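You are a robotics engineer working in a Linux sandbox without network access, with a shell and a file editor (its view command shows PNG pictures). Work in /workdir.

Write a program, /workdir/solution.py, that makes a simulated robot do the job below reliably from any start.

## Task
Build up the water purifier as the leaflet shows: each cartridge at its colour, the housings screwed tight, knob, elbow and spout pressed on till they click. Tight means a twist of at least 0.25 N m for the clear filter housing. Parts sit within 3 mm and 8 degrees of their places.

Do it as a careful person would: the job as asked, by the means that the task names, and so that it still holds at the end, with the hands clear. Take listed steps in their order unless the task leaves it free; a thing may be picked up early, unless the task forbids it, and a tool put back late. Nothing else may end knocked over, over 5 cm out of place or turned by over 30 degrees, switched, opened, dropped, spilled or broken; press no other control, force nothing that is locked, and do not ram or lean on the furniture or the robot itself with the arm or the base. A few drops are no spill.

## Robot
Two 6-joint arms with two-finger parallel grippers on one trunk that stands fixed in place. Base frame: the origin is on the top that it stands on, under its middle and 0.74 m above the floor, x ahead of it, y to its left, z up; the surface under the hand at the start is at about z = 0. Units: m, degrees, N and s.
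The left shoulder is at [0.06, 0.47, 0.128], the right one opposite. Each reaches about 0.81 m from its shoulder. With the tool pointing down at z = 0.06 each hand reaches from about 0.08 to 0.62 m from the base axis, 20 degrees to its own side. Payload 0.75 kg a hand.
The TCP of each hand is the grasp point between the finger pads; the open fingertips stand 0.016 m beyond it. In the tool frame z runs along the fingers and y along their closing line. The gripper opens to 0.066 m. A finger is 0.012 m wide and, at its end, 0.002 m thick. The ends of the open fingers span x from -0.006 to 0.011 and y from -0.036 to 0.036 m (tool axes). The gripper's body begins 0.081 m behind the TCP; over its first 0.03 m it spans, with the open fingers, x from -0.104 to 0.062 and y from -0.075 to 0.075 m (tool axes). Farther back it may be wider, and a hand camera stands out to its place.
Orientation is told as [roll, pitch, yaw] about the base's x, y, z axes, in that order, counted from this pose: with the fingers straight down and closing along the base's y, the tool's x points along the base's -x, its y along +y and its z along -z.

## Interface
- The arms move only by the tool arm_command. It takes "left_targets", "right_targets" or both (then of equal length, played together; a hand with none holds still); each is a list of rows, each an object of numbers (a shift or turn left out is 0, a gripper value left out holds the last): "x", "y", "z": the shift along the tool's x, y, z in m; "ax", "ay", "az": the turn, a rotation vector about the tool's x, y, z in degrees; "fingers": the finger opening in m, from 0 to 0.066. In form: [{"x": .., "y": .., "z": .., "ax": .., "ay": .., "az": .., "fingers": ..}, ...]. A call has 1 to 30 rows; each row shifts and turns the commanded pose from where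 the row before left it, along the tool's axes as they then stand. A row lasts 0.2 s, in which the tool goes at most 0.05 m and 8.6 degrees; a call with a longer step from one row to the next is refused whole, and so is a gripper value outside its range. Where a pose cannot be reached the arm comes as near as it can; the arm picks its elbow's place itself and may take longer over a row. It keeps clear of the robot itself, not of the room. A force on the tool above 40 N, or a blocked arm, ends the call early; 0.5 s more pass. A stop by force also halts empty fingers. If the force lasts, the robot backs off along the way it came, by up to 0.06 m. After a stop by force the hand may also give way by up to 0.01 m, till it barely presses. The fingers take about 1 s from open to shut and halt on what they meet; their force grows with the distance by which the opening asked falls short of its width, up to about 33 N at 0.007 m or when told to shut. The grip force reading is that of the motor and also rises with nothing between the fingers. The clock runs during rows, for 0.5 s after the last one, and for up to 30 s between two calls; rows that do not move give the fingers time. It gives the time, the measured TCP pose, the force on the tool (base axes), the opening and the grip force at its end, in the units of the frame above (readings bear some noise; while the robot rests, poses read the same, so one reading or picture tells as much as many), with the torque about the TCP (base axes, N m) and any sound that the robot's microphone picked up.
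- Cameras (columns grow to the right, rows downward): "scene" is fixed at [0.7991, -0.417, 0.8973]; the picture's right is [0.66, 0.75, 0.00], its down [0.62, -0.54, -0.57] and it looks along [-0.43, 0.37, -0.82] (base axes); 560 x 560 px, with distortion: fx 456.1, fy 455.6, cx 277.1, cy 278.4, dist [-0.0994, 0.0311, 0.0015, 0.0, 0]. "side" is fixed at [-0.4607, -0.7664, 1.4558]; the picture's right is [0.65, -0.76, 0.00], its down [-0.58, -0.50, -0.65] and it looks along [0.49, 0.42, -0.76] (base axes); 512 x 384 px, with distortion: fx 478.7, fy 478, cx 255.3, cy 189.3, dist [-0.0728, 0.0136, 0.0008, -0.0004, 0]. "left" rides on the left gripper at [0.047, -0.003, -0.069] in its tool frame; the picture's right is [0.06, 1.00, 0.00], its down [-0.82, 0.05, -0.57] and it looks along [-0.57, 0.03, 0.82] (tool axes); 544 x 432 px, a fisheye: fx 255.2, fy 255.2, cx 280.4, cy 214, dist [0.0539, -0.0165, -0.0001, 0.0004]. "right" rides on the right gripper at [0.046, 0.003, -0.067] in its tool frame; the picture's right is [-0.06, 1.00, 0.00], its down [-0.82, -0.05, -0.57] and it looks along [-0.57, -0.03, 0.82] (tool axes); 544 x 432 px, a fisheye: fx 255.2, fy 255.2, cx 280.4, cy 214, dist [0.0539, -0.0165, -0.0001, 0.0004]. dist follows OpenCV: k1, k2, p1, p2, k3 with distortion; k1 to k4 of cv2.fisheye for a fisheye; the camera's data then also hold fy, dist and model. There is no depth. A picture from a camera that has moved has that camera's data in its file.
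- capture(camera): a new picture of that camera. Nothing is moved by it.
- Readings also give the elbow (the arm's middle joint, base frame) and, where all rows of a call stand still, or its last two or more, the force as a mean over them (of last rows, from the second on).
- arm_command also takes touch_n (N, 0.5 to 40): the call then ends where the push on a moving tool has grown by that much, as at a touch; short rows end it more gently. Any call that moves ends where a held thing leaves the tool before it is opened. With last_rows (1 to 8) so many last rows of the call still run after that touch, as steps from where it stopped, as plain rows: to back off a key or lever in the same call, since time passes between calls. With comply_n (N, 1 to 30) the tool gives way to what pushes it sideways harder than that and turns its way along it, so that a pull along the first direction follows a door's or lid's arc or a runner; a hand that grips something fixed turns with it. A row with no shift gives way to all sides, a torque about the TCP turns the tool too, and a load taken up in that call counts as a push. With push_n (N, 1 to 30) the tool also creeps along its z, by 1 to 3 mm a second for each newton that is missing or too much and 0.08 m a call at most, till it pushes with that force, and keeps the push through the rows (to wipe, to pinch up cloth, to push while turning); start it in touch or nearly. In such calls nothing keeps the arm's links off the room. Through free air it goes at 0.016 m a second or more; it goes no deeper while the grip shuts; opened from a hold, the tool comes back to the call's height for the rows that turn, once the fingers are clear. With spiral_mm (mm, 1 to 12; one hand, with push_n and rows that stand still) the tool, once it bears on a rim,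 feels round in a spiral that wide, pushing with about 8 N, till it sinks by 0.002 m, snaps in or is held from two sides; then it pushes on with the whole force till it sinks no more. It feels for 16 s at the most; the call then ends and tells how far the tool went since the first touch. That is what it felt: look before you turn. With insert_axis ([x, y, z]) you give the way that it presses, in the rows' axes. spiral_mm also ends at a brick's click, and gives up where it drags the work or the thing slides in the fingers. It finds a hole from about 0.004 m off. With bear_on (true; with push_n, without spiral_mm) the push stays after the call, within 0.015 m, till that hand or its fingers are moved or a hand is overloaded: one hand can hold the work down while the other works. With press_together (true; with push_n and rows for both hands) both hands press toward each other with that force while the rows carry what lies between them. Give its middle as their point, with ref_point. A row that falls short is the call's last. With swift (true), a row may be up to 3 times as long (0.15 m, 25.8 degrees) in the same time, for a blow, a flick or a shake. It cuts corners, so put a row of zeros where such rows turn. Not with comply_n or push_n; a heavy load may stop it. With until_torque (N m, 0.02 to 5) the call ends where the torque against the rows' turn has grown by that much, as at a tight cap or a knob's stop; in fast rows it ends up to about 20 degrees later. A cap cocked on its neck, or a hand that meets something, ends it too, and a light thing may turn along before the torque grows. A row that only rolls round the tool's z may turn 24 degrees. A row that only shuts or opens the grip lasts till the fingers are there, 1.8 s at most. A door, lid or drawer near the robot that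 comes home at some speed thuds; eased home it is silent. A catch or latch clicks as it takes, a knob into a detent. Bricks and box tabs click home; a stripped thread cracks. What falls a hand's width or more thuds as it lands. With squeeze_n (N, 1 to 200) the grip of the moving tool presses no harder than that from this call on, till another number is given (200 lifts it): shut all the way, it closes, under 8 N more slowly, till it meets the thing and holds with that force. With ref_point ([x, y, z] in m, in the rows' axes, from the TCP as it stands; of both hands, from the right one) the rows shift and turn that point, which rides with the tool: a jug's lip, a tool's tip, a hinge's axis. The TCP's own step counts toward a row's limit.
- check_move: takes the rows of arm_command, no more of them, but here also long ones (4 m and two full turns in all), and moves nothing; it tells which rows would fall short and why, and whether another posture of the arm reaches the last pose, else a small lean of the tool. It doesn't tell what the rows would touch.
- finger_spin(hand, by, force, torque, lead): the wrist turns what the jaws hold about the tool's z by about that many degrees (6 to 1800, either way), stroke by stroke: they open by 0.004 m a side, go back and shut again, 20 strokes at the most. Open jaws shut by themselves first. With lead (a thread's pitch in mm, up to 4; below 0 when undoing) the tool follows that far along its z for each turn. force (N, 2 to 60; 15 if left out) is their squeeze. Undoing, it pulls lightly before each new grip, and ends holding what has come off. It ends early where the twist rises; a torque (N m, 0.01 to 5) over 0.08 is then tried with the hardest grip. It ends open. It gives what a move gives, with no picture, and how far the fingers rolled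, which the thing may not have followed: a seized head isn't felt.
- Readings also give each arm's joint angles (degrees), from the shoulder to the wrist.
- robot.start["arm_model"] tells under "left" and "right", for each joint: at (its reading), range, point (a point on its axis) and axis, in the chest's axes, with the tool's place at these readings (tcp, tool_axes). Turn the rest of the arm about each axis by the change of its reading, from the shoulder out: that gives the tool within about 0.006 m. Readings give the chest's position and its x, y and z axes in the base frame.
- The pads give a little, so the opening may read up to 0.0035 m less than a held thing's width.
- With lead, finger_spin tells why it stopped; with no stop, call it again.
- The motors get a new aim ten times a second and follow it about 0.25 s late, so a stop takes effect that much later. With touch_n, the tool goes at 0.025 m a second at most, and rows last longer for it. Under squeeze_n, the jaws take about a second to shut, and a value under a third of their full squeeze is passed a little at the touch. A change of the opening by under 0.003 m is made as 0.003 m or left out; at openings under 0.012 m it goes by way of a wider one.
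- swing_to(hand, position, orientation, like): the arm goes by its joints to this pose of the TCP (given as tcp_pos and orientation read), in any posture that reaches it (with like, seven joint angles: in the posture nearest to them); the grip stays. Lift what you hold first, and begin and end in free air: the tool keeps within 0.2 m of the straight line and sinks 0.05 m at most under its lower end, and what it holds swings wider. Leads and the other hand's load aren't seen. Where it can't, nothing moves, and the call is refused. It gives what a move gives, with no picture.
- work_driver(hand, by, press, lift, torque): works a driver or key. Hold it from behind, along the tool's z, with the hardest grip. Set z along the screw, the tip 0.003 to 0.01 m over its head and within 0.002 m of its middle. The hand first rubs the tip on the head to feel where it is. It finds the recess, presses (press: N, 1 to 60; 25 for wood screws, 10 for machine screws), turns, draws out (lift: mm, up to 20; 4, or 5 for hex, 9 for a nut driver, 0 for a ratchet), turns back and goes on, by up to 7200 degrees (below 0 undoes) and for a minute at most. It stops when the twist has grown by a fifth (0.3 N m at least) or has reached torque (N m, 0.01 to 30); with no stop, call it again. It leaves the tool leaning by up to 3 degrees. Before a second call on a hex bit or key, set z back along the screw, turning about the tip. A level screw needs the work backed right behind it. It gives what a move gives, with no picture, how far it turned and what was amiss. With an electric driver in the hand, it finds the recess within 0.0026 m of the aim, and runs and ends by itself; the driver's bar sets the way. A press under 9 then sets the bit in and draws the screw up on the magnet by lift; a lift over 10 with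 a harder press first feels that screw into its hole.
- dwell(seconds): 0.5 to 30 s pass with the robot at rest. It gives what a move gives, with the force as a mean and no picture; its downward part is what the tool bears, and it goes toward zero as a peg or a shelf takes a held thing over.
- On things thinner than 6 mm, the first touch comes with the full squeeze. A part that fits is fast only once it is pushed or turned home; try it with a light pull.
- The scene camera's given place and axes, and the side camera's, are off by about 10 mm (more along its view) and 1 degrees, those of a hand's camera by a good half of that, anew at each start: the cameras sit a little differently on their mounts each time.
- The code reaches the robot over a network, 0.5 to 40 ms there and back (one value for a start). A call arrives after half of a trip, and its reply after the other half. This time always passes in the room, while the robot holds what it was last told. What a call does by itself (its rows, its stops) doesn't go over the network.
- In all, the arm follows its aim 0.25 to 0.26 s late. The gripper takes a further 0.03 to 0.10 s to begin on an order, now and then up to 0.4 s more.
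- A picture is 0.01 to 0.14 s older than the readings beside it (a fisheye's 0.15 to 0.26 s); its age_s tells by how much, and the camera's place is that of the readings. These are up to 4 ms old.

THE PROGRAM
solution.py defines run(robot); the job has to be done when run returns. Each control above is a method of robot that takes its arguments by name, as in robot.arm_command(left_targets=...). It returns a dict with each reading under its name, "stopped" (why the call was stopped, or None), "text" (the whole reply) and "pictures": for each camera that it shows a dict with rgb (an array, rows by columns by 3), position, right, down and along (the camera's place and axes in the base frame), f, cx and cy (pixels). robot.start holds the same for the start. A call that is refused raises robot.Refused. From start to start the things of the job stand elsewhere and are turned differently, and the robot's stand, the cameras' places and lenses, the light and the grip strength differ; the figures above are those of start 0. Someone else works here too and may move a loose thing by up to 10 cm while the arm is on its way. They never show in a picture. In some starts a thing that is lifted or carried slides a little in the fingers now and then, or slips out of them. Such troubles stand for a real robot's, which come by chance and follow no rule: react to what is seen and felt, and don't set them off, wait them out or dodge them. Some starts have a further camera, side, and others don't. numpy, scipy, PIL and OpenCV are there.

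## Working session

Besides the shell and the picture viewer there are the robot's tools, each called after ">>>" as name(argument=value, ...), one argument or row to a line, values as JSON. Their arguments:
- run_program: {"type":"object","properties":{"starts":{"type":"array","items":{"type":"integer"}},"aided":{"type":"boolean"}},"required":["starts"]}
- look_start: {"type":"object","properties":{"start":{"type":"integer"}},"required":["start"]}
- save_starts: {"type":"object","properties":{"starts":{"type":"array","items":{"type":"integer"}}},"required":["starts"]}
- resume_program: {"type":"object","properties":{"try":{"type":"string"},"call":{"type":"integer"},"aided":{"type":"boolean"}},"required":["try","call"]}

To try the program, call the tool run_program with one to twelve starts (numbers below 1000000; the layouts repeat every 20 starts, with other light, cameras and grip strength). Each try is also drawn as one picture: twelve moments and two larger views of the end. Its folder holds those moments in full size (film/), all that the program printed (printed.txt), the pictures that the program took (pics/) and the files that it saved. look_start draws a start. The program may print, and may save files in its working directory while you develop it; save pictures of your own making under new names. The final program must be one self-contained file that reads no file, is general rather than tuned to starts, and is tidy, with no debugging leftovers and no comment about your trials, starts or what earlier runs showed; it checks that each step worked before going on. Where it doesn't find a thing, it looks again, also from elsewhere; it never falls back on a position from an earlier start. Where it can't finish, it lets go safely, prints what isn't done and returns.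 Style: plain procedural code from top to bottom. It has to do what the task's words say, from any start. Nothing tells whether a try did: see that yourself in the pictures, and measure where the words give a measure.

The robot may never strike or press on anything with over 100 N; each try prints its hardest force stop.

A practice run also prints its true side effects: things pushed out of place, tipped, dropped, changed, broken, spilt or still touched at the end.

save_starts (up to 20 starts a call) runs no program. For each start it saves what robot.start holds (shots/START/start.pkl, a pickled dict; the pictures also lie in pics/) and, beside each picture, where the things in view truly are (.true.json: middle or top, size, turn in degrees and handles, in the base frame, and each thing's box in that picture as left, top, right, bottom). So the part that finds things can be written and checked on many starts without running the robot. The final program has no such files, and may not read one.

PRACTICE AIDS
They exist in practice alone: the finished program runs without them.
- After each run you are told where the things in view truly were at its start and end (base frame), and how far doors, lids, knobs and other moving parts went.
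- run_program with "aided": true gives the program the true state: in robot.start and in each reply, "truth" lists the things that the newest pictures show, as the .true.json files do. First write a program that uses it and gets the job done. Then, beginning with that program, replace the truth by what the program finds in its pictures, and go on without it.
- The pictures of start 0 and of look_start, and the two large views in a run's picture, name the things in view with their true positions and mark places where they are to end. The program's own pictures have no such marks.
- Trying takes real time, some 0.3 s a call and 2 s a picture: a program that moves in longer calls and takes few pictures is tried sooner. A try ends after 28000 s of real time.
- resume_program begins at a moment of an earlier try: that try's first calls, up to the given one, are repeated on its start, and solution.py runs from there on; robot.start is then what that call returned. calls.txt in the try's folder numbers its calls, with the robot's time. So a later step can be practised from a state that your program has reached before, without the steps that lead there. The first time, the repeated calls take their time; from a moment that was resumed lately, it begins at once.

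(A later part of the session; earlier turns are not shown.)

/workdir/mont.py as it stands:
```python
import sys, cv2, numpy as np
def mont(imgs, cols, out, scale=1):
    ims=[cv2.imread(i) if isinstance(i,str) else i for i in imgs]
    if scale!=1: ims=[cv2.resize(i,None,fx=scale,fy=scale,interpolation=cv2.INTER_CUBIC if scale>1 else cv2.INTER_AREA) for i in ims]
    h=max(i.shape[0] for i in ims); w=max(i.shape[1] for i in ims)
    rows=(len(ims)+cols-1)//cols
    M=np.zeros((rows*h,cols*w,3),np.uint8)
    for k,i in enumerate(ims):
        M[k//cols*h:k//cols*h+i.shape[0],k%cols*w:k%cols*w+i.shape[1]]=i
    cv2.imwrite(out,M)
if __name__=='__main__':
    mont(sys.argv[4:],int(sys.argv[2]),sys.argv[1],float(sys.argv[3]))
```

```bash
cd /workdir && cat src/dev1.py build.py off.py
```

```text
# ======== development only ========
import pickle, time, traceback, builtins, base64, zlib
np.set_printoptions(suppress=True,linewidth=220,precision=1)
OUT=open('out.txt','w'); DEV={'truth':None,'n':0}; SHOTS=[]
def now(): return world['reply'].get('time_s',0)
def say(*a): builtins.print(f'{now():6.1f}',*a,file=OUT,flush=True)
def print(*a): builtins.print(*a); say('PRINT',*a)
NAME={'base':'base','black':'black filter','holder':'#'}
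def truth(kind,near=None):
    T=[t for t in DEV['truth'] or [] if NAME.get(kind,kind) in t['name']]
    if T and near is not None: return min(T,key=lambda t:length(np.array(t['centre'])-near))
    return T[0] if T else None
def tbase():
    b=truth('base')
    if b: DEV['base']=flat_pose(*b['centre'][:2],b['yaw'])
    return DEV.get('base')
def tilt(p): return np.degrees(np.arccos(np.clip(p[2,2],-1,1)))
def cmp(kind,pose):
    c=carry(pose,middle_of(kind)); s=f'{kind} {c*1e3} y{bearing(pose[:,0]):.0f} t{tilt(pose):.0f}'
    B=tbase()
    if B is not None:
        g=world['base'][:3,3]-B[:3,3]; t=truth(kind,c-g)
        if t: s+=f" | err {(c-g-t['centre'])*1e3} y{t['yaw']} t{t['tilt']}"
    return s
def onb(kind,pose):
    c=carry(pose,middle_of(kind)); s=f'onbase {carry(invert(world["base"]),c)*1e3} t{tilt(pose):.1f}'; B=tbase()
    if B is not None:
        t=truth(kind,c)
        if t: s+=f" | true {carry(invert(B),t['centre'])*1e3} y{wrap(t['yaw']-bearing(B[:,0])):.0f} t{t['tilt']} z{t['foot_top_z']}"
    return s
def force(h): r=world['reply']; return f"F{r[h+'_contact_force']} T{r[h+'_wrist_torque']} g{r[h+'_finger_gap']}"
def after(name,fn):
    old=globals()[name]
    def new(*a,**k):
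        r=old(*a,**k)
        try: fn(r,*a,**k)
        except Exception: say('LOGERR',name,traceback.format_exc()[-300:])
        return r
    globals()[name]=new
def before(name,fn):
    old=globals()[name]
    def new(*a,**k):
        fn(*a,**k); return old(*a,**k)
    globals()[name]=new
def _call(r,name,**k):
    DEV['n']+=1
    if r.get('truth'): DEV['truth']=r['truth']
    if r['stopped'] or r.get('heard'): say('  !',name,(r['stopped'] or '')[:110],r.get('heard') or '')
    if 'spiral_mm' in k: say('  spiral',r['text'][-260:].replace('\n',' '))
    if 'short' in r['text'] or 'reach' in r['text']: say('  text',[l for l in r['text'].split('\n') if 'short' in l or 'reach' in l][0][:200])
after('call',_call)
def _look(v,h):
    v['id']=len(SHOTS); SHOTS.append(dict(hand=h,joints=v['joints'],gap=finger_gap(h),time=now(),pic={k:x for k,x in v['lens'].items() if k!='rgb'},truth=DEV['truth'],
       state=pickle.dumps({k:world.get(k) for k in('calibration','mount','white','base','things','fitted','held','leaflet','wanted','decoys','begun')})))
after('look',_look)
FITS=[]
def _fit(r,kind,*a,**k): FITS.append((kind,round(r['share'],2),r['support']))
after('fit',_fit)
def bcmp():
    B=tbase(); b=world['base']
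    return f"base {b[:2,3]*1e3} {bearing(b[:,0]):.1f}"+(f" | true {B[:2,3]*1e3} {bearing(B[:,0]):.0f}" if B is not None else '')
after('calibrate',lambda s:say('calibrated',len(world['sightings']),f'rms {np.sqrt(np.mean(s.fun[34:]**2)):.2f}',bcmp()))
after('search',lambda r,v:say('search',f'#{v[0]["id"]}',*[f"{t['kind'][:4]}{t['rank']}:{t['merit']:.2f}@{centre_of(t)[:2]*1e3//1}" for t in world['things']]))
after('choose_places',lambda r:say('places',r[0]*1e3,r[1][:2,3]*1e3,round(bearing(r[1][:,0]))))
after('plan_drag',lambda r,p:say('drag plan',len(r[1]),len(p)-1))
after('drag',lambda r,*a:say('dragged',bcmp()))
after('seek_base',lambda r:say('seek',bcmp()))
after('read_labels',lambda r,v:say('labels',r))
after('examine',lambda r,t:say(' examine',f'#{len(SHOTS)-2}',r,cmp(t['kind'],t['pose']),f"share {t.get('share',0):.2f}",t.get('racked') or '',FITS[-5:] if not r else ''))
after('plan',lambda l,t,g:say(' plan',l['hand'],f"cost {l['cost']:.1f} final {l['final']} tilts",*[round(180-tilt(l[k]@l['grasp']['pose'])) for k in('before','after')],'point',l['grasp']['point']*1e3))
after('pick',lambda r,t,l:say(' picked',f'#{len(SHOTS)-1}',FITS[-1],cmp(t['kind'],load_of(l['hand'])['pose']),'g',finger_gap(l['hand'])))
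def _rl0(h,v): DEV['ih']=world['held'][h]['in_hand'].copy()
def _rl(r,h,v):
    l=load_of(h); a,b=DEV['ih'],world['held'][h]['in_hand']; m=middle_of(l['kind'])
    say('  load',f'#{v["id"]}',[f[1:] for f in FITS[-3:]],'d',(carry(b,m)-carry(a,m))*1e3,spin_of(b[:3,:3]@a[:3,:3].T))
before('refit_load',_rl0); after('refit_load',_rl)
def _rb0(v,o=None): DEV['b0']=world['base'].copy()
before('refit_base',_rb0)
after('refit_base',lambda r,v,o=None:say('  base',f'#{v["id"]}',FITS[-1][1:],'d',(r[:3,3]-DEV['b0'][:3,3])*1e3,f"{wrap(bearing(r[:,0])-bearing(DEV['b0'][:,0])):.1f}"))
def lcmp(h): l=load_of(h); return onb(l['kind'],l['pose'])
after('line_up',lambda g,l:say(' lined up',lcmp(l['hand'])))
after('lower',lambda g,l:say(' lowered',lcmp(l['hand']),force(l['hand'])))
after('bear_down',lambda r,h,g,p,f:say('  bear',f,(carry(tool(h),p)-carry(g,p))*1e3,force(h),(truth(world['begun'],carry(g,p)) or {}).get('foot_top_z')))
after('release',lambda t,h:say(' released',onb(t['kind'],t['pose'])))
def _cmd(r,rows,**k):
    for h,R in rows.items():
        if set(R[0])<={'az','z'} and R[0] and (len(R)==1 or r['stopped']): say('  twist',f'{joints(h)[5]:.1f} z{tool(h)[2,3]*1e3:.1f}',force(h),(truth('housing',tool(h)[:3,3]) or {}).get('foot_top_z'))
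after('command',_cmd)
after('screw_tight',lambda h,t,s:say(' screwed',onb('housing',world['base']@s),bcmp()))
after('confirm',lambda r,h,t,s:say(' CONFIRMED',FITS[-1],onb(t['kind'],t['pose'])))
def snapshot(tag):
    w={k:v for k,v in world.items() if k not in('robot','reply','sheet')}
    if 'sheet' in world:
        s=world['sheet']; w['sheet']=dict(cells=s['cells'].astype(np.float32),views=[],rays={0:[],1:[]},layers={k:tuple(np.round(x,1) for x in layer(s,k[0],k[1]*CELL)) for k in(('plain',1),('wood',0))})
    open(f'w_{now():.1f}.pkz','wb').write(zlib.compress(pickle.dumps((w,DEV.get('colours'),DEV.get('step',0)))))
def _build(name,kind,seat):
    say('=====',name,f'cpu {time.process_time():.0f} calls {DEV["n"]} pics {len(SHOTS)}'); snapshot(name); DEV['step']=DEV.get('step',0)+1
    if DEV['step']>LAST_STEP: raise Trouble('dev stop')
before('build_on',_build)
after('prepare',lambda c:DEV.update(colours=c))
real_run=run
def run(robot):
    global begin,prepare,steps
    DEV['truth']=robot.start.get('truth'); key=f"{robot.start['time_s']:.1f}"
    if key in SAVED:
        w,colours,step=pickle.loads(zlib.decompress(base64.b85decode(SAVED[key]))); DEV.update(colours=colours,step=step); all_steps=steps
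        begin=lambda robot:world.update(w,robot=robot,reply=robot.start); prepare=lambda:colours; steps=lambda c:all_steps(c)[step:]
    try: real_run(robot)
    except Exception: say(traceback.format_exc()); raise
    finally:
        say('END',f'cpu {time.process_time():.0f} calls {DEV["n"]} pics {len(SHOTS)}'); pickle.dump(SHOTS,open('shots.pkl','wb'))
import sys,glob,base64,re
src=''.join(open(f).read() for f in sorted(glob.glob('/workdir/src/[a-z]_*.py')))
if sys.argv[1]!='final':
    saved={re.search(r'w_([\d.]+)\.pkz',f)[1]:base64.b85encode(open(f,'rb').read()).decode() for f in sys.argv[2:]}
    src+=open('/workdir/src/dev1.py').read()+f'LAST_STEP={int(sys.argv[1])}\nSAVED={saved!r}\n'
compile(src,'s','exec'); open('/workdir/solution.py','w').write(src); print(len(src),src.count('\n'))
import pickle,sys,time,glob,numpy as np,cv2
np.set_printoptions(suppress=True,linewidth=200,precision=3)
from mont import mont
exec(''.join(open(f).read() for f in sorted(glob.glob('src/[a-z]_*.py'))))
LAY=pickle.load(open('layouts.pkl','rb'))
def load(run):
    S=pickle.load(open(run+'/shots.pkl','rb')); V=[]
    world.update(calibration={h:np.zeros(17) for h in HANDS},aim={},mount={},sightings=[],heard=[],things=[],fitted=[],held={},white={h:np.ones(3) for h in HANDS},casts={h:[np.ones(3)] for h in HANDS})
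    for s in S:
        h=s['hand']; p=dict(s['pic']); p['rgb']=cv2.imdecode(p['rgb'],1); world['reply']=s['reply']
        if h not in world['mount']: world['mount'][h]=mount_of(h,p)
        v=view_of(h,p); v.update(tag=s['tag'],truth=s['truth'],reply=s['reply']); V.append(v)
    world['white']={h:colour_cast([v for v in V if v['hand']==h and v['tag']=='survey']) for h in HANDS}
    return V
def big(v,s=2,g=1): return cv2.resize(((v['lens']['rgb'][...,::-1]/255.)**g*255).astype(np.uint8),None,fx=s,fy=s,interpolation=cv2.INTER_CUBIC)
def dots(img,uv,s,col=(0,255,0),r=1):
    for u,v in np.asarray(uv).reshape(-1,2):
        if abs(u)<3000 and abs(v)<3000: cv2.circle(img,(int(round((u+.5)*s-.5)),int(round((v+.5)*s-.5))),r,col,-1)
def crop(v,pt,half=60,s=4,marks=(),g=1):
    img=big(v,s,g)
    for k,m in enumerate(marks): dots(img,m,s,[(0,255,0),(0,0,255),(0,255,255)][k%3])
    u,w=project(v['lens'],eye_pose(v),np.array(pt,float))*s
    return cv2.getRectSubPix(img,(2*half*s,2*half*s),(float(int(u)),float(int(w))))
def calibrated(run):
    V=load(run); n=int(run.split('start')[1]); world['calibration'],world['stands'],world['white']=pickle.load(open('cal.pkl','rb'))[n]
    world['base']=world['stands'][0]
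    for v in V: v['field']=open_field(v['hand'],v['lens'],v['reply'][v['hand']+'_finger_gap'])
    return V
def plane(v,pose,xr,yr,res,g=1,grid=10):
    xs,ys=np.arange(*xr,res),np.arange(*yr,res); G=np.stack(np.meshgrid(xs,ys),-1); P=carry(pose,np.concatenate([G,0*G[...,:1]],-1)*1e-3)
    uv=project(v['lens'],eye_pose(v),P).astype(np.float32); im=cv2.remap(((v['lens']['rgb'][...,::-1]/255.)**g*255).astype(np.uint8),uv[...,0],uv[...,1],cv2.INTER_CUBIC)
    if grid:
        for x in range(int(np.ceil(xr[0]/grid))*grid,xr[1],grid):
            for y in range(int(np.ceil(yr[0]/grid))*grid,yr[1],grid):
                cv2.circle(im,(int((x-xr[0])/res),int((y-yr[0])/res)),2 if x==0 or y==0 else 1,(0,0,255) if x==0 or y==0 else (0,255,255) if x%(5*grid)==0 or y%(5*grid)==0 else (0,255,0),-1)
    return im
def cols(a,b): return np.column_stack([a,b,np.cross(a,b)]).astype(float)
def oldload(run):
    V=[]
    for tag,h,d,last in pickle.load(open(run+'/log.pkl','rb')):
        if h not in HANDS: continue
        p=d['pictures'][h]; world['reply']=last
        if h not in world['mount']: world['mount'][h]=mount_of(h,p)
        v=view_of(h,p); v.update(tag=tag,truth=d['truth'],reply=last); V.append(v)
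    return V
def cal3():
    world.update(calibration={h:np.zeros(17) for h in HANDS},aim={},mount={},sightings=[],heard=[],things=[],fitted=[],held={},white={h:np.ones(3) for h in HANDS},casts={h:[np.ones(3)] for h in HANDS}); b=LAY[3][0]
    world['stands']=[flat_pose(*b['centre'][:2],b['yaw'])]
    for v in oldload('runs/005_start3'): sight_base(v)
    calibrate()
def gauge(n):
    b=LAY[n%20][0]; return frame([*(world['stands'][0][:2,3]-b['centre'][:2]),0])
```

```bash
cd /workdir && ls runs | tail -20; for s in 48 55; do echo == $s; cut -c1-230 runs/022_start$s/out.txt | head -70; done
```

```text
018_start15
018_start3
019_start3
020_start43
021_start40
021_start45
021_start46
021_start47
021_start48
021_start49
021_start51
021_start54
021_start55
021_start56
021_start58
021_start59
022_start40
022_start45
022_start48
022_start55
== 48
 116.8 calibrated 20 rms 0.87 base [358.6  81.9] 22.9 | true [362.  81.] 23
 116.8 search #0 hous1:0.37@[ 427. -431.] hous0:0.36@[ 457. -121.] hous1:0.26@[ 489. -249.] oran0:0.54@[473. 474.] blac0:0.48@[495. 298.] whit0:0.28@[511. 369.] ring0:0.86@[304. 297.] ring0:0.81@[303. 385.] ring0:0.76@[303. 473.] 
 116.8 places [240.  35.   0.] [250.  -0.] -5
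 116.8 drag plan 12 12
 141.4   base #36 (0.92, 88) d [-0.3  1.1 -0.6] -0.2
 161.2   ! arm_command stopped in row 1 (left hand): the held thing left the tool; the commanded pose is now the measured one 
 161.2 PRINT moving the base: stopped in row 1 (left hand): the held thing left the tool; the commanded pose is now the measured one
 162.6   ! swing_to stopped (left hand): the held thing left the tool; the commanded pose is now the measured one 
 162.6 PRINT getting ready: stopped (left hand): the held thing left the tool; the commanded pose is now the measured one
 163.8   ! swing_to stopped (right hand): the held thing left the tool; the commanded pose is now the measured one 
 163.8 PRINT getting ready: stopped (right hand): the held thing left the tool; the commanded pose is now the measured one
 285.5 calibrated 40 rms 0.95 base [249.8  -3.2] -1.2 | true [253.  -3.] -2
 285.5 search #37 hous1:0.39@[ 427. -431.] hous0:0.37@[ 457. -122.] hous1:0.27@[ 488. -250.] oran0:0.57@[473. 474.] blac0:0.49@[495. 299.] whit0:0.31@[510. 370.] ring0:0.91@[304. 297.] ring0:0.90@[304. 385.] ring0:0.86@[303. 473.]
 285.5 places [250.  40.   0.] [250.  -0.] -5
 334.4 calibrated 48 rms 0.93 base [249.7  -3.3] -1.2 | true [253.  -3.] -2
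 380.7 search #81 hous1:0.39@[ 427. -432.] hous0:0.36@[ 457. -122.] hous1:0.29@[ 488. -250.] oran0:0.58@[473. 474.] blac0:0.49@[495. 299.] whit0:0.32@[510. 370.] ring0:0.91@[304. 385.] ring0:0.89@[304. 297.] ring0:0.85@[303. 473.]
 380.7 labels ['white', 'black', 'orange']
 380.7 ===== sealing ring 1 cpu 60 calls 242 pics 97
 399.5  examine #97 True ring [304.2 385.8  13.2] y91 t1 | err [-2.5  1.1  0.2] y-90.0 t0 share 0.95 True 
 399.5  plan left cost 3.6 final True tilts 1 10 point [  0. -26.   0.]
 408.1  picked #99 ('ring', 0.89, 31) ring [302.9 386.3  47.4] y-89 t1 | err [-1.8  1.6  0.4] y-90.0 t0 g 0.004
 413.2   load #100 [(0.91, 21), (0.82, 18), (0.36, 9)] d [ 0.1 -0.2 -0.1] [-1.1 -0.8  0. ]
 413.2   base #100 (0.99, 74) d [ 0.5  0.6 -0. ] 0.1
 416.4   load #101 [(0.78, 18), (0.68, 15), (0.38, 9)] d [0.  0.1 0.1] [ 0.1  0.1 -0. ]
 416.4   base #101 (0.83, 39) d [ 0.4 -0.3 -0.3] -0.1
 417.3  lined up onbase [-85.   28.6  67.4] t9.7 | true [-85.   27.1  67. ] y-75 t11 z[0.059, 0.075]
 423.7  released onbase [-88.6  27.7  43.9] t9.8 | true [-89.   26.9  32. ] y-75 t0 z[0.03, 0.035]
 424.7   base #102 (0.77, 43) d [0.2 0.2 0. ] 0.0
 424.7  CONFIRMED ('ring', 0.95, 20) onbase [-88.   28.   32.1] t0.1 | true [-89.   26.9  32. ] y-75 t0 z[0.03, 0.035]
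 424.7 ===== sealing ring 2 cpu 62 calls 270 pics 103
 432.2  examine #103 True ring [304.8 297.9  13.5] y90 t1 | err [-3.1  0.7  0.5] y-90.0 t0 share 0.97 True 
 432.2  plan left cost 3.6 final True tilts 1 10 point [  0. -26.   0.]
 440.3  picked #105 ('ring', 0.88, 28) ring [305.2 298.2  48. ] y-90 t1 | err [-2.6 -0.1 -1. ] y-87.0 t1 g 0.004
 445.5   load #106 [(0.87, 20), (0.68, 15), (0.27, 7)] d [ 1.3 -0.1 -0.3] [-0.7  1.1  0. ]
 445.5   base #106 (0.84, 82) d [-0.4 -0.1 -0.1] 0.0
 450.1   load #107 [(0.7, 16), (0.61, 14), (0.32, 8)] d [ 0.  -0.  -0.3] [-1.2 -1.1  0. ]
 450.1   base #107 (0.77, 61) d [-0.2 -0.  -0. ] -0.2
 450.1  lined up onbase [ 1.8 29.4 68. ] t8.7 | true [ 2.  29.1 67. ] y-56 t10 z[0.06, 0.074]
 456.5  released onbase [-0.1 28.1 45.7] t9.8 | true [ 0.1 27.  32. ] y-55 t0 z[0.03, 0.035]
 457.6   base #108 (0.73, 48) d [-0.1  0.1 -0.8] 0.2
 457.6  CONFIRMED ('ring', 1.0, 15) onbase [-0.1 28.1 31.3] t0.2 | true [ 0.1 27.  32. ] y-55 t0 z[0.03, 0.035]
 457.6 ===== sealing ring 3 cpu 63 calls 299 pics 109
 465.7  examine #109 True ring [303.7 474.2  13.2] y91 t1 | err [-3.3  1.   0.2] y-90.0 t0 share 0.93 True 
 465.7  plan left cost 3.7 final True tilts 1 10 point [  0. -26.   0.]
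 477.1  picked #111 ('ring', 0.72, 26) ring [303.  473.6  46.9] y-89 t1 | err [-3.1  0.4 -1.1] y-88.0 t0 g 0.004
 483.1   load #112 [(0.73, 16), (0.57, 13), (0.42, 10)] d [-0.9  0.7 -0.2] [-0.  -0.2 -0. ]
 483.1   base #112 (0.76, 22) d [ 0.   0.1 -0.2] -0.4
 485.8   load #113 [(0.81, 17), (0.61, 14), (0.32, 7)] d [-0.   0.1 -0.6] [ 0.5 -0.8  0. ]
 485.8 PRINT sealing ring 3: the base is not where it was
 495.6  released onbase [114.6 186.   12.8] t9.3 | true [116.5 187.2   2. ] y134 t0 z[0.0, 0.005]
 500.8   base #114 (0.98, 140) d [-0.3 -1.2 -0.6] 0.4
 500.8 seek base [249.9  -3.9] -1.2 | true [253.  -3.] -2
 508.6  examine #115 True ring [371.  181.8   3.8] y131 t0 | err [-1.8  2.7  1.8] y132.0 t0 share 1.00  
 508.6  plan left cost 4.4 final True tilts 0 10 point [  0. -26.   0.]
 518.0   ! arm_command stopped in row 3 (left hand): the held thing left the tool; the commanded pose is now the measured one 
 518.0 PRINT sealing ring 3: stopped in row 3 (left hand): the held thing left the tool; the commanded pose is now the measured one
 520.8  released onbase [116.3 189.   35.9] t0.4 | true [115.4 191.1   2. ] y133 t0 z[0.0, 0.005]
 525.9   base #118 (0.99, 143) d [-0.2 -0.3 -0.4] 0.0
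 525.9 seek base [249.7  -4.2] -1.1 | true [253.  -3.] -2
 534.5  examine #119 True ring [369.9 185.2   3.9] y-0 t1 | err [-1.8  2.4  1.9] y131.0 t0 share 1.00  
 534.5  plan left cost 4.3 final True tilts 1 10 point [  0. -26.   0.]
 542.1 PRINT sealing ring 3: it is not between the fingers as it should be
 544.9  released onbase [116.7 191.9   4.1] t1.0 | true [114.5 189.1   2. ] y131 t0 z[0.0, 0.005]
 550.3   base #122 (0.98, 142) d [-0.1  0.3 -0.6] -0.0
 550.3 seek base [249.6  -3.9] -1.2 | true [253.  -3.] -2
 559.0  examine #123 True ring [369.8 183.8   3.1] y15 t0 | err [-0.8  2.7  1.1] y129.0 t0 share 1.00  
 559.0  plan left cost 4.5 final True tilts 0 10 point [  0. -26.   0.]
 568.6  picked #125 ('ring', 0.94, 32) ring [368.4 185.   34.2] y150 t1 | err [-2.2  2.8  0.2] y130.0 t0 g 0.0032
 573.7   load #126 [(0.76, 16), (0.59, 13), (0.25, 6)] d [-1.5  0.6 -0.4] [ 1.1 -1.9  0. ]
 573.7   base #126 (0.79, 30) d [0.8 1.4 0. ] -0.3
== 55
 115.3 calibrated 20 rms 0.75 base [315.9   3.2] -165.3 | true [320.   5.] -165
 115.3 search #0 hous0:0.35@[ 425. -416.] hous0:0.31@[ 425. -328.] hous1:0.25@[ 393. -240.] oran0:0.52@[427. 395.] blac0:0.47@[425. 195.] whit0:0.28@[413. 257.] ring0:0.90@[255. 195.] ring0:0.84@[254. 372.] ring0:0.80@[254. 283.] 
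 115.3 places [250.  -5.   0.] [250.  -0.] -5
 115.3 drag plan 18 18
 139.0   base #36 (0.88, 88) d [-0.4  0.1  0. ] 0.1
 153.2   ! arm_command stopped in row 1 (right hand): the held thing left the tool; the commanded pose is now the measured one 
 158.3 PRINT moving the base: stopped in row 1 (right hand): the held thing left the tool; the commanded pose is now the measured one
 163.2   base #37 (0.97, 154) d [-2.8 -0.1  0.1] -2.9
 163.2 seek base [243.9  -4.5] -97.1 | true [248.  -2.] -97
 163.2 drag plan 10 10
 171.8   base #38 (0.87, 159) d [ 0.4 -0.8  0.5] 0.2
 188.1 dragged base [250.   -0.4] -6.2 | true [250.   5.] -7
 193.0   base #39 (1.0, 151) d [-3.4  3.6  0.4] -0.6
 193.0 seek base [246.6   3.1] -6.8 | true [250.   5.] -7
 228.5 calibrated 28 rms 0.82 base [246.2   3. ] -6.9 | true [250.   5.] -7
 273.5 search #48 hous0:0.36@[ 425. -416.] hous0:0.31@[ 425. -328.] hous1:0.23@[ 392. -239.] blac0:0.55@[423. 197.] oran0:0.54@[428. 397.] whit0:0.29@[412. 259.] ring0:0.91@[253. 199.] ring0:0.90@[254. 287.] ring0:0.87@[254. 375.]
 273.5 labels ['white', 'black', 'orange']
 273.5 ===== sealing ring 1 cpu 41 calls 183 pics 64
 293.4  examine #64 True ring [253.5 198.2  13.5] y89 t1 | err [-0.8 -0.9  0.5] y-91.0 t0 share 0.99 True 
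 293.4  plan left cost 3.6 final True tilts 1 10 point [  0. -26.   0.]
 304.5  picked #66 ('ring', 0.7, 23) ring [253.9 197.9  48. ] y-92 t0 | err [-0.4 -1.2  0. ] y-90.0 t0 g 0.004
 309.1   load #67 [(1.0, 21), (1.0, 22), (0.74, 17)] d [ 0.9 -0.6  0.6] [-0.4 -1.4 -0. ]
 309.1   base #67 (0.91, 64) d [-0.1 -0.1  0.3] 0.2
 311.3   load #68 [(0.95, 20), (0.95, 21), (0.59, 13)] d [-0.  -0.1 -0.1] [-0.4  0.8 -0. ]
 311.3   base #68 (0.91, 41) d [ 0.  -0.2 -0.1] -0.1
 311.3  lined up onbase [-86.2  29.6  68.4] t9.4 | true [-85.3  29.8  68. ] y-58 t10 z[0.06, 0.075]
 317.1  released onbase [-88.2  28.   43.9] t9.8 | true [-88.   27.5  32. ] y-57 t0 z[0.03, 0.035]
 318.1   base #69 (0.89, 32) d [-0.2  0.1 -0.6] -0.0
 318.1  CONFIRMED ('ring', 1.0, 15) onbase [-88.1  28.   31.5] t0.1 | true [-88.   27.5  32. ] y-57 t0 z[0.03, 0.035]
 318.1 ===== sealing ring 2 cpu 42 calls 209 pics 70
 325.5  examine #70 True ring [254.4 286.5  12.9] y90 t0 | err [-0.6 -0.2 -0.1] y-91.0 t0 share 0.99 True 
 325.5  plan left cost 3.6 final True tilts 0 10 point [  0. -26.   0.]
 333.2  picked #72 ('ring', 0.88, 30) ring [254.8 286.   47.3] y-90 t0 | err [-0.2 -0.7 -1.7] y-87.0 t1 g 0.004
 338.5   load #73 [(0.95, 20), (0.86, 19), (0.41, 9)] d [ 1.  -0.3 -0.4] [-2.3 -0.1  0. ]
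 338.5   base #73 (0.74, 81) d [0.2 0.6 0.3] -0.1
 341.6   load #74 [(0.86, 18), (0.73, 16), (0.43, 10)] d [-0.  -0.2 -0.2] [ 0.   0.9 -0. ]
 341.6   base #74 (0.8, 55) d [-0.2 -0.9 -0.3] -0.5
 343.9  lined up onbase [ 2.3 29.9 67.9] t9.9 | true [ 3.4 29.6 68. ] y-57 t12 z[0.06, 0.076]
 351.0  released onbase [-0.2 28.3 44. ] t9.9 | true [-0.4 28.2 32. ] y-56 t0 z[0.03, 0.035]
 352.0   base #75 (0.78, 65) d [ 0.2  0.8 -0.7] 0.7
 352.0  CONFIRMED ('ring', 1.0, 16) onbase [-0.1 28.  31.5] t0.2 | true [-0.4 28.2 32. ] y-56 t0 z[0.03, 0.035]
 352.0 ===== sealing ring 3 cpu 44 calls 240 pics 76
 360.0  examine #76 True ring [255.2 374.8  13.3] y90 t1 | err [-0.9 -0.3  0.3] y-91.0 t0 share 0.99 True 
 360.0  plan left cost 3.6 final True tilts 1 10 point [  0. -26.   0.]
 368.3  picked #78 ('ring', 0.97, 33) ring [255.8 374.9  48.4] y-90 t1 | err [-0.3 -1.3 -0.6] y-88.0 t0 g 0.004
 374.4   load #79 [(0.77, 17), (0.86, 19), (0.52, 12)] d [0.6 0.5 4.2] [-4.   1.1  0. ]
 374.4   base #79 (0.85, 47) d [ 0.3  0.3 -0.4] -0.5
 379.6   load #80 [(0.91, 20), (0.68, 15), (0.45, 10)] d [ 0.  -0.3 -0.5] [-0.7  0.8 -0. ]
 379.6   base #80 (0.81, 42) d [-0.5  0.3 -0.4] -0.0
 382.5  lined up onbase [91.  30.1 68.7] t9.7 | true [90.9 31.3 71. ] y-35 t15 z[0.061, 0.08]
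 390.4  released onbase [88.3 28.2 45. ] t9.7 | true [87.3 27.8 32. ] y-35 t0 z[0.03, 0.035]
 391.5   base #81 (0.77, 44) d [ 0.1 -0.2 -0. ] -0.2
 391.5  CONFIRMED ('ring', 0.86, 19) onbase [87.9 27.9 32.4] t0.2 | true [87.3 27.8 32. ] y-35 t0 z[0.03, 0.035]
 391.5 ===== cartridge 1 cpu 45 calls 275 pics 82
 400.2  examine #82 False white [412.5 259.4  47.5] y-0 t0 | err [-1.6 -0.2  0.5] y-97.0 t0 share 0.64  [('white', 0.5, 78), ('white', 0.51, 79), ('white', 0.14, 16), ('white', 0.11, 17), ('white', 0.13, 14)]
 444.2 search #84 hous0:0.35@[ 425. -416.] hous0:0.32@[ 425. -328.] hous1:0.23@[ 392. -240.] blac0:0.55@[423. 197.] oran0:0.55@[427. 397.] whit0:0.12@[412. 259.] stop0:0.82@[338. 197.] stop0:0.77@[354. 301.] stop0:0.76@[368. 391.]
 463.7  examine #100 True white [413.  259.   46.7] y0 t0 | err [-1.1 -0.6 -0.3] y-97.0 t0 share 0.69  
 463.7  plan left cost 0.3 final True tilts 0 0 point [ 0.  0. 62.]
 474.8  picked #102 ('white', 0.67, 52) white [413.4 258.   79.2] y-75 t0 | err [-0.6 -0.6  0.2] y-97.0 t1 g 0.0365
 479.7   load #103 [(0.4, 22), (0.41, 23), (0.12, 7)] d [0. 0. 0.] [0. 0. 0.]
 479.7   base #103 (0.93, 41) d [-0.4 -0.7 -0.4] 0.7
 482.7   load #104 [(0.39, 22), (0.44, 24), (0.1, 6)] d [0. 0. 0.] [0. 0. 0.]
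 482.7   base #104 (0.68, 26) d [-0.6  0.4 -0.3] -0.2
 485.7  lined up onbase [-88.8  27.  104.5] t0.3 | true [-89.1  28.4 104. ] y-97 t0 z[0.062, 0.147]
 487.2  lowered onbase [-87.6  27.9  87.4] t0.4 | true [-88.1  28.5  87. ] y-96 t0 z[0.045, 0.13] F[-0.1, -0.7, 4.4] T[0.23, 0.09, 0.03] g0.0363
 490.4  released onbase [-87.6  27.9  87.4] t0.4 | true [-88.1  28.5  87. ] y-96 t0 z[0.044, 0.129]
 491.4   base #105 (0.92, 61) d [ 0.2 -0.2 -0. ] 0.3
 496.8  examine #106 False white [161.   41.   86.9] y-7 t0 | err [-0.2 -1.  -0.1] y-103.0 t0 share 0.00  [('white', 0.11, 13), ('white', 0.12, 12), ('white', 0.09, 10), ('white', 0.12, 17), ('white', 0.1, 13)]
 496.8 PRINT cartridge 1: it does not sit right
 501.6   base #108 (0.87, 119) d [ 0.4 -0.5 -0.3] -0.2
```

```bash
cd /workdir && for s in 45; do echo == $s; cut -c1-230 runs/022_start$s/out.txt | head -120; done
```

```text
== 45
 117.4 calibrated 20 rms 0.74 base [382.7 -48.9] 2.1 | true [381. -48.] 2
 117.4 search #0 hous1:0.35@[ 513. -448.] hous1:0.31@[ 523. -584.] hous1:0.29@[ 450. -288.] oran0:0.58@[481. 323.] blac0:0.50@[481. 146.] whit0:0.17@[511. 210.] ring0:0.91@[311. 234.] ring0:0.90@[311. 146.] ring0:0.88@[311. 322.] 
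 117.4 places [240. -50.   0.] [250.  -0.] -5
 117.4 drag plan 8 8
 133.7 PRINT moving the base: the left arm cannot swing there: it found no way there; nothing moved
 136.7   base #36 (1.0, 205) d [ 0.4  0.4 -0.4] 0.1
 136.7 seek base [383.1 -48.5] 2.2 | true [381. -48.] 2
 136.7 drag plan 8 8
 146.8   base #37 (0.99, 89) d [-0.3 -0.2 -0. ] -0.1
 163.3 dragged base [251.3   0.2] -6.0 | true [250.   0.] -4
 168.2   base #38 (0.96, 156) d [ 0.4 -0.4 -0.7] 1.6
 168.2 seek base [251.7  -0.2] -4.4 | true [250.   0.] -4
 200.8 calibrated 28 rms 0.75 base [251.4  -0.6] -4.4 | true [250.   0.] -4
 244.7 search #47 hous1:0.34@[ 513. -448.] hous1:0.33@[ 522. -584.] hous1:0.30@[ 449. -288.] oran0:0.56@[481. 322.] blac0:0.53@[481. 146.] whit0:0.19@[510. 209.] ring0:0.91@[311. 146.] ring0:0.91@[311. 234.] ring0:0.90@[311. 322.]
 244.7 labels ['white', 'black', 'orange']
 244.7 ===== sealing ring 1 cpu 39 calls 162 pics 63
 264.6  examine #63 True ring [311.4 146.8  14.1] y90 t1 | err [-0.   0.4  1.1] y-90.0 t0 share 0.99 True 
 264.6  plan left cost 3.6 final True tilts 1 10 point [  0. -26.   0.]
 275.8  picked #65 ('ring', 0.74, 25) ring [313.2 146.8  42. ] y-90 t1 | err [ 0.8 -0.6  0. ] y-89.0 t1 g 0.004
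 280.3   load #66 [(0.89, 17), (0.82, 18), (0.41, 9)] d [ 0.1 -0.2 -0.2] [-0.6 -0.6 -0. ]
 280.3   base #66 (0.92, 49) d [0.4 0.2 0.1] -0.1
 282.5   load #67 [(0.84, 16), (0.73, 16), (0.41, 9)] d [ 0.  -0.1 -0.3] [-0.2  0.4 -0. ]
 282.5   base #67 (0.89, 32) d [ 0.2 -0.5 -0.1] 0.0
 282.5  lined up onbase [-85.8  29.7  67.9] t9.5 | true [-85.3  30.1  67. ] y-60 t10 z[0.059, 0.074]
 288.8  released onbase [-87.9  27.7  44.6] t9.8 | true [-89.2  28.8  32. ] y-60 t0 z[0.03, 0.035]
 289.8   base #68 (0.84, 21) d [-0.2  0.2 -0.1] 0.0
 289.8  CONFIRMED ('ring', 0.96, 22) onbase [-88.   28.   32.1] t0.0 | true [-89.2  28.8  32. ] y-60 t0 z[0.03, 0.035]
 289.8 ===== sealing ring 2 cpu 41 calls 190 pics 69
 296.9  examine #69 True ring [311.9 234.6  13.7] y90 t1 | err [0.1 0.2 0.7] y-90.0 t0 share 0.99 True 
 296.9  plan left cost 3.6 final True tilts 1 10 point [  0. -26.   0.]
 305.0  picked #71 ('ring', 0.88, 29) ring [310.8 235.3  47.4] y-89 t1 | err [ 0.  -0.   0.4] y-88.0 t0 g 0.004
 309.8   load #72 [(0.74, 14), (0.7, 14), (0.41, 9)] d [ 0.3 -0.2 -0. ] [-0.9 -0.2  0. ]
 309.8   base #72 (0.79, 79) d [-0.2  0.1  0. ] -0.1
 315.0   load #73 [(0.74, 14), (0.73, 16), (0.36, 8)] d [-0.  -0.1 -0.2] [ 0.1 -0.1  0. ]
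 315.0   base #73 (0.77, 61) d [ 0.3  0.1 -0.1] 0.1
 317.3  lined up onbase [ 2.1 29.6 67.5] t9.8 | true [ 2.  29.2 66. ] y-59 t10 z[0.059, 0.073]
 323.8  released onbase [-0.5 28.  44.2] t9.7 | true [-1. 28. 32.] y-58 t0 z[0.03, 0.035]
 324.8   base #74 (0.75, 52) d [-0.3  0.1 -0.6] -0.0
 324.8  CONFIRMED ('ring', 0.93, 14) onbase [-0.1 28.  31.6] t0.2 | true [-1. 28. 32.] y-58 t0 z[0.03, 0.035]
 324.8 ===== sealing ring 3 cpu 42 calls 223 pics 75
 332.3  examine #75 True ring [311.7 322.9  13.1] y90 t0 | err [0.1 0.2 0.1] y-90.0 t0 share 0.98 True 
 332.3  plan left cost 3.6 final True tilts 0 10 point [  0. -26.   0.]
 339.7  picked #77 ('ring', 0.84, 27) ring [311.5 322.7  46. ] y-90 t0 | err [ 0.8 -1.  -1. ] y-88.0 t1 g 0.004
 345.4   load #78 [(0.79, 15), (0.7, 14), (0.36, 8)] d [ 1.  -0.2 -0.3] [-1.1  1.7  0. ]
 345.4   base #78 (0.86, 44) d [ 0.5  0.4 -0.9] -0.3
 350.4   load #79 [(0.74, 14), (0.65, 13), (0.36, 8)] d [ 0.  -0.2 -0.1] [-0.3  0.2  0. ]
 350.4   base #79 (0.9, 44) d [-0.1  0.  -0.8] -0.1
 353.3  lined up onbase [88.5 30.7 65. ] t9.8 | true [89.1 30.3 64. ] y-44 t11 z[0.056, 0.072]
 360.3  released onbase [88.8 29.3 43.7] t9.9 | true [87.3 27.2 32. ] y-44 t0 z[0.03, 0.035]
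 361.3   base #80 (0.77, 33) d [-0.2 -0.3 -1.2] 0.2
 361.3  CONFIRMED ('ring', 0.86, 18) onbase [88. 28. 31.] t0.1 | true [87.3 27.2 32. ] y-44 t0 z[0.03, 0.035]
 361.3 ===== cartridge 1 cpu 44 calls 258 pics 81
 375.4  examine #81 True white [511.6 209.9  46.9] y-0 t0 | err [-0.3  0.1 -0.1] y162.0 t0 share 0.63  
 375.4  plan left cost 0.4 final True tilts 0 0 point [ 0.  0. 62.]
 385.5  picked #83 ('white', 0.77, 60) white [512.1 210.4  76.4] y-90 t1 | err [-0.8  0.6 -0.6] y162.0 t0 g 0.036
 390.5   load #84 [(0.39, 22), (0.36, 20), (0.15, 9)] d [0. 0. 0.] [0. 0. 0.]
 390.5   base #84 (0.84, 51) d [-0.5 -0.1 -0.8] 0.2
 392.4   load #85 [(0.38, 21), (0.29, 16), (0.17, 10)] d [0. 0. 0.] [0. 0. 0.]
 392.4   base #85 (0.76, 25) d [ 0.3 -0.7 -0.7] 0.0
 393.2  lined up onbase [-87.6  28.  104.5] t0.1 | true [-87.1  27.  104. ] y177 t0 z[0.062, 0.147]
 394.7  lowered onbase [-88.5  28.1  86.8] t0.2 | true [-88.2  27.9  87. ] y178 t0 z[0.044, 0.129] F[0.6, -2.0, 9.1] T[0.29, 0.23, -0.03] g0.036
 397.8  released onbase [-88.5  28.1  86.8] t0.2 | true [-88.2  27.9  87. ] y177 t0 z[0.044, 0.129]
 398.8   base #86 (0.81, 51) d [-0.8  0.7 -0.2] -0.0
 404.5  examine #87 False white [165.2  34.3  86.8] y-4 t0 | err [ 0.4  0.6 -0.2] y173.0 t0 share 0.00  [('white', 0.09, 11), ('white', 0.27, 28), ('white', 0.16, 15), ('white', 0.24, 16), ('white', 0.1, 15)]
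 404.5 PRINT cartridge 1: it does not sit right
 412.5   base #89 (0.85, 96) d [ 0.2 -1.1 -0.8] -0.1
 412.5 seek base [251.1  -1.4] -4.4 | true [250.   0.] -4
 421.5  examine #90 False white [165.2  34.3  86.8] y-4 t0 | err [ 0.2  1.6 -0.2] y173.0 t0 share 0.00  [('white', 0.08, 9), ('white', 0.32, 32), ('white', 0.11, 9), ('white', 0.1, 14), ('white', 0.25, 17)]
 464.4 search #92 hous1:0.34@[ 512. -448.] hous1:0.32@[ 522. -584.] hous1:0.31@[ 449. -288.] oran0:0.57@[481. 322.] blac0:0.53@[481. 146.] stop0:0.93@[419. 219.] stop0:0.80@[474.  87.] elbo2:0.75@[ 381. -372.] stop1:0.60@[559. 297
 525.1 search #108 hous1:0.29@[ 449. -287.] hous1:0.28@[ 524. -584.] hous1:0.25@[ 512. -449.] blac0:0.52@[481. 146.] oran0:0.50@[481. 322.] stop0:0.89@[474.  87.] stop0:0.87@[419. 219.] elbo2:0.76@[ 381. -372.] stop1:0.60@[559. 29
 576.1 search #126 hous1:0.34@[ 513. -448.] hous1:0.32@[ 523. -585.] hous1:0.30@[ 449. -288.] oran0:0.57@[481. 322.] blac0:0.54@[481. 146.] stop0:0.94@[419. 219.] stop0:0.80@[474.  87.] elbo2:0.74@[ 381. -372.] stop1:0.57@[558. 29
 637.4 search #142 hous1:0.29@[ 449. -287.] hous1:0.28@[ 524. -584.] hous1:0.26@[ 512. -448.] blac0:0.53@[481. 146.] oran0:0.50@[481. 322.] whit0:0.05@[541.  41.] stop0:0.91@[419. 219.] stop0:0.88@[473.  87.] elbo2:0.77@[ 381. -37
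 657.6  examine #160 False white [541.   41.8  44. ] y1 t1 | err [375.9   9.1 -43. ] y173.0 t0 share 0.18  [('white', 0.15, 23), ('white', 0.14, 21), ('white', 0.19, 15), ('white', 0.09, 10), ('white', 0.17, 25)]
 707.8 search #162 hous1:0.28@[ 450. -287.] hous1:0.26@[ 524. -584.] hous1:0.26@[ 512. -449.] blac0:0.52@[481. 146.] oran0:0.52@[481. 322.] stop0:0.91@[419. 219.] stop0:0.88@[473.  87.] elbo2:0.74@[ 381. -372.] stop3:0.40@[559. 29
 707.8 PRINT cartridge 1: it is not to be found
 720.7   base #180 (0.9, 150) d [-0.1 -0.2 -0.5] -0.0
 720.7 seek base [251.   -1.6] -4.5 | true [250.   0.] -4
 771.1 search #181 hous1:0.29@[ 449. -287.] hous1:0.28@[ 524. -584.] hous1:0.25@[ 512. -449.] blac0:0.52@[481. 146.] oran0:0.51@[481. 323.] stop0:0.92@[419. 219.] stop0:0.89@[473.  87.] elbo2:0.75@[ 381. -372.] stop1:0.58@[559. 29
 822.6 search #199 hous1:0.34@[ 513. -448.] hous1:0.31@[ 450. -288.] hous1:0.31@[ 523. -584.] oran0:0.57@[481. 322.] blac0:0.54@[481. 146.] stop0:0.94@[419. 219.] stop0:0.80@[474.  87.] elbo2:0.75@[ 381. -372.] stop1:0.59@[559. 29
 881.7 search #215 hous1:0.29@[ 449. -288.] hous1:0.28@[ 524. -584.] hous1:0.25@[ 512. -449.] blac0:0.53@[481. 146.] oran0:0.52@[481. 322.] stop0:0.89@[419. 219.] stop0:0.85@[473.  87.] elbo2:0.77@[ 381. -372.] stop1:0.61@[559. 29
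 934.6 search #233 hous1:0.34@[ 513. -448.] hous1:0.31@[ 523. -584.] hous1:0.30@[ 449. -288.] oran0:0.57@[481. 322.] blac0:0.54@[481. 146.] stop0:0.94@[419. 219.] stop0:0.78@[474.  87.] elbo2:0.76@[ 381. -372.] stop0:0.42@[559. 29
 994.7 search #249 hous1:0.29@[ 450. -287.] hous1:0.28@[ 524. -584.] hous1:0.24@[ 512. -449.] blac0:0.53@[481. 146.] oran0:0.52@[481. 322.] stop0:0.90@[419. 219.] stop0:0.89@[473.  87.] elbo2:0.75@[ 381. -372.] stop1:0.58@[559. 29
1045.4 search #267 hous1:0.34@[ 513. -448.] hous1:0.31@[ 523. -584.] hous1:0.30@[ 449. -288.] oran0:0.57@[481. 323.] blac0:0.54@[481. 146.] stop0:0.94@[419. 219.] stop0:0.78@[474.  87.] elbo2:0.72@[ 381. -372.] stop1:0.56@[559. 29
1109.1 search #283 hous1:0.28@[ 524. -584.] hous1:0.28@[ 450. -288.] hous1:0.25@[ 512. -449.] blac0:0.52@[481. 146.] oran0:0.52@[481. 323.] whit0:0.05@[530.  72.] stop0:0.92@[419. 219.] stop0:0.89@[473.  87.] elbo2:0.76@[ 381. -37
1109.1 PRINT cartridge 1: it is not to be found
1126.7   base #301 (0.89, 147) d [-0.1  0.4 -0.5] 0.1
1126.7 seek base [250.9  -1.2] -4.4 | true [250.   0.] -4
1136.3  examine #302 False white [530.1  73.   46.2] y0 t1 | err [365.1  40.2 -40.8] y173.0 t0 share 0.19  [('white', 0.05, 8), ('white', 0.21, 33), ('white', 0.27, 41), ('white', 0.16, 24), ('white', 0.17, 7)]
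1178.4 search #304 hous1:0.35@[ 513. -448.] hous1:0.32@[ 523. -585.] hous1:0.31@[ 450. -288.] oran0:0.57@[481. 323.] blac0:0.53@[481. 146.] stop0:0.94@[419. 219.] stop0:0.79@[474.  87.] elbo2:0.76@[ 381. -372.] stop1:0.58@[558. 29
1242.8 search #320 hous1:0.29@[ 450. -287.] hous1:0.29@[ 524. -584.] hous1:0.25@[ 512. -449.] blac0:0.53@[481. 146.] oran0:0.52@[481. 322.] stop0:0.91@[419. 219.] stop0:0.85@[474.  87.] elbo2:0.77@[ 381. -372.] stop1:0.59@[560. 29
1296.7 search #338 hous1:0.32@[ 513. -448.] hous1:0.31@[ 523. -584.] hous1:0.30@[ 449. -288.] oran0:0.57@[481. 322.] blac0:0.54@[481. 146.] stop0:0.93@[419. 219.] stop0:0.80@[474.  87.] elbo2:0.74@[ 381. -372.] stop1:0.57@[558. 29
1361.6 search #354 hous1:0.29@[ 450. -288.] hous1:0.29@[ 524. -584.] hous1:0.26@[ 512. -449.] blac0:0.53@[481. 146.] oran0:0.52@[481. 323.] stop0:0.92@[419. 219.] stop0:0.85@[473.  87.] elbo2:0.77@[ 381. -372.] stop1:0.60@[559. 29
1418.4 search #372 hous1:0.34@[ 513. -448.] hous1:0.33@[ 522. -584.] hous1:0.30@[ 449. -288.] oran0:0.56@[481. 323.] blac0:0.54@[482. 146.] stop0:0.94@[419. 219.] stop0:0.79@[474.  87.] elbo2:0.75@[ 381. -372.] stop1:0.54@[558. 29
1484.4 search #388 hous1:0.29@[ 450. -288.] hous1:0.29@[ 524. -584.] hous1:0.26@[ 512. -449.] blac0:0.53@[481. 146.] oran0:0.52@[481. 322.] stop0:0.90@[473.  87.] stop0:0.87@[419. 219.] elbo2:0.76@[ 381. -372.] stop1:0.61@[560. 29
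1484.4 PRINT cartridge 1: it is not to be found
1504.5   base #406 (0.87, 135) d [-0.2  0.1 -0.6] -0.0
1504.5 seek base [250.7  -1.1] -4.4 | true [250.   0.] -4
1555.0 search #407 hous1:0.27@[ 449. -287.] hous1:0.27@[ 523. -584.] hous1:0.25@[ 512. -449.] blac0:0.53@[481. 146.] oran0:0.49@[481. 323.] stop0:0.90@[419. 219.] stop0:0.89@[473.  87.] elbo2:0.78@[ 381. -372.] stop1:0.61@[559. 29
1613.0 search #425 hous1:0.34@[ 522. -584.] hous1:0.34@[ 513. -448.] hous1:0.30@[ 449. -288.] oran0:0.58@[481. 322.] blac0:0.53@[481. 146.] stop0:0.94@[419. 219.] stop0:0.79@[474.  86.] elbo2:0.75@[ 381. -372.] stop1:0.56@[558. 29
1680.2 search #441 hous1:0.29@[ 524. -584.] hous1:0.28@[ 449. -288.] hous1:0.25@[ 512. -449.] blac0:0.53@[481. 146.] oran0:0.50@[481. 322.] stop0:0.89@[419. 219.] stop0:0.88@[474.  87.] elbo2:0.76@[ 381. -372.] stop1:0.59@[560. 29
1737.0 search #459 hous1:0.34@[ 513. -448.] hous1:0.32@[ 523. -584.] hous1:0.31@[ 449. -288.] oran0:0.57@[481. 322.] blac0:0.53@[481. 146.] stop0:0.94@[419. 219.] stop0:0.81@[474.  87.] elbo2:0.73@[ 381. -372.] stop1:0.57@[558. 29
1801.8 search #475 hous1:0.29@[ 450. -287.] hous1:0.28@[ 524. -584.] hous1:0.26@[ 512. -449.] oran0:0.53@[481. 322.] blac0:0.53@[481. 146.] stop0:0.89@[473.  87.] stop0:0.88@[419. 219.] elbo2:0.75@[ 381. -372.] stop1:0.59@[559. 29
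1858.0 search #493 hous1:0.34@[ 513. -448.] hous1:0.32@[ 522. -584.] hous1:0.30@[ 450. -288.] oran0:0.58@[481. 322.] blac0:0.53@[481. 146.] stop0:0.92@[419. 219.] stop0:0.79@[474.  87.] elbo2:0.75@[ 381. -372.] stop1:0.58@[558. 29
1923.0 search #509 hous1:0.29@[ 449. -288.] hous1:0.28@[ 524. -584.] hous1:0.26@[ 512. -449.] blac0:0.54@[481. 146.] oran0:0.52@[481. 322.] stop0:0.92@[419. 219.] stop0:0.89@[474.  87.] elbo2:0.77@[ 381. -372.] stop1:0.60@[560. 29
1923.0 PRINT cartridge 1: it is not to be found
1941.9   base #527 (0.86, 134) d [ 0.4 -0.1 -0.6] -0.0
1941.9 seek base [251.2  -1.2] -4.4 | true [250.   0.] -4
1992.4 search #528 hous1:0.30@[ 449. -287.] hous1:0.28@[ 524. -584.] hous1:0.26@[ 512. -449.] blac0:0.53@[481. 146.] oran0:0.51@[481. 322.] stop0:0.91@[473.  87.] stop0:0.90@[419. 219.] elbo2:0.77@[ 381. -372.] stop1:0.60@[560. 29
2048.3 search #546 hous1:0.33@[ 513. -448.] hous1:0.31@[ 523. -584.] hous1:0.30@[ 449. -288.] oran0:0.57@[481. 322.] blac0:0.54@[482. 146.] stop0:0.94@[419. 219.] stop0:0.79@[474.  87.] elbo2:0.76@[ 381. -372.] stop3:0.43@[559. 29
2114.2 search #562 hous1:0.28@[ 450. -288.] hous1:0.27@[ 524. -584.] hous1:0.26@[ 512. -449.] blac0:0.53@[481. 146.] oran0:0.52@[481. 322.] stop0:0.88@[473.  87.] stop0:0.87@[419. 219.] elbo2:0.77@[ 381. -372.] stop1:0.60@[560. 29
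2170.7 search #580 hous1:0.35@[ 513. -447.] hous1:0.34@[ 522. -584.] hous1:0.29@[ 450. -288.] oran0:0.58@[481. 322.] blac0:0.54@[481. 146.] stop0:0.93@[419. 219.] stop0:0.80@[474.  87.] elbo2:0.73@[ 381. -372.] stop1:0.57@[558. 29
2236.2 search #596 hous1:0.29@[ 450. -288.] hous1:0.28@[ 524. -584.] hous1:0.26@[ 512. -449.] oran0:0.53@[481. 322.] blac0:0.52@[481. 146.] stop0:0.89@[419. 219.] stop0:0.88@[473.  87.] elbo2:0.76@[ 381. -372.] stop1:0.61@[559. 29
2292.5 search #614 hous1:0.33@[ 513. -448.] hous1:0.31@[ 523. -584.] hous1:0.29@[ 449. -288.] oran0:0.57@[481. 322.] blac0:0.54@[481. 146.] stop0:0.94@[419. 219.] stop0:0.76@[474.  87.] elbo2:0.75@[ 381. -372.] stop1:0.58@[558. 29
2356.4 search #630 hous1:0.29@[ 449. -287.] hous1:0.28@[ 524. -584.] hous1:0.25@[ 512. -449.] oran0:0.53@[481. 322.] blac0:0.52@[481. 146.] stop0:0.88@[473.  87.] stop0:0.87@[419. 219.] elbo2:0.75@[ 381. -372.] stop1:0.59@[559. 29
2356.4 PRINT cartridge 1: it is not to be found
2374.1   base #648 (0.88, 136) d [ 0.1 -0.5 -0.6] 0.1
2374.1 seek base [251.2  -1.7] -4.3 | true [250.   0.] -4
2374.1 PRINT Stopped: it could not be fitted
2376.0 PRINT Not done: cartridge 1, cartridge 2, cartridge 3, stopper 1, stopper 2, stopper 3, housing 1, housing 2, housing 3, knob, elbow, spout
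2376.0 END cpu 502 calls 1561 pics 649
```

```bash
cd /workdir && ls runs/022_start45/pics | head -8; ls runs/022_start45/pics | wc -l; ls runs/022_start45; head -12 runs/022_start45/calls.txt | cut -c1-200; cat mont.py; du -sh runs; df -h . | tail -1
```

```text
000_left.json
000_left.png
000_right.json
000_right.png
000_scene.json
000_scene.png
000_side.json
000_side.png
1306
calls.txt
film
film.png
out.txt
pics
printed.txt
shots.pkl
solution.py
w_244.7.pkz
w_289.8.pkz
w_324.8.pkz
w_361.3.pkz
1 0.7 s swing_to
2 2.1 s swing_to
3 2.8 s swing_to
4 4.6 s swing_to
5 5.3 s arm_command
6 6.4 s swing_to
7 7.4 s dwell
8 7.4 s capture
9 8.8 s swing_to
10 9.8 s dwell
11 9.8 s capture
12 11.0 s swing_to
import sys, cv2, numpy as np
def mont(imgs, cols, out, scale=1):
    ims=[cv2.imread(i) if isinstance(i,str) else i for i in imgs]
    if scale!=1: ims=[cv2.resize(i,None,fx=scale,fy=scale,interpolation=cv2.INTER_CUBIC if scale>1 else cv2.INTER_AREA) for i in ims]
    h=max(i.shape[0] for i in ims); w=max(i.shape[1] for i in ims)
    rows=(len(ims)+cols-1)//cols
    M=np.zeros((rows*h,cols*w,3),np.uint8)
    for k,i in enumerate(ims):
        M[k//cols*h:k//cols*h+i.shape[0],k%cols*w:k%cols*w+i.shape[1]]=i
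    cv2.imwrite(out,M)
if __name__=='__main__':
    mont(sys.argv[4:],int(sys.argv[2]),sys.argv[1],float(sys.argv[3]))
1.5G	runs
/dev/vda        252G  3.0G   79G   4% /
```

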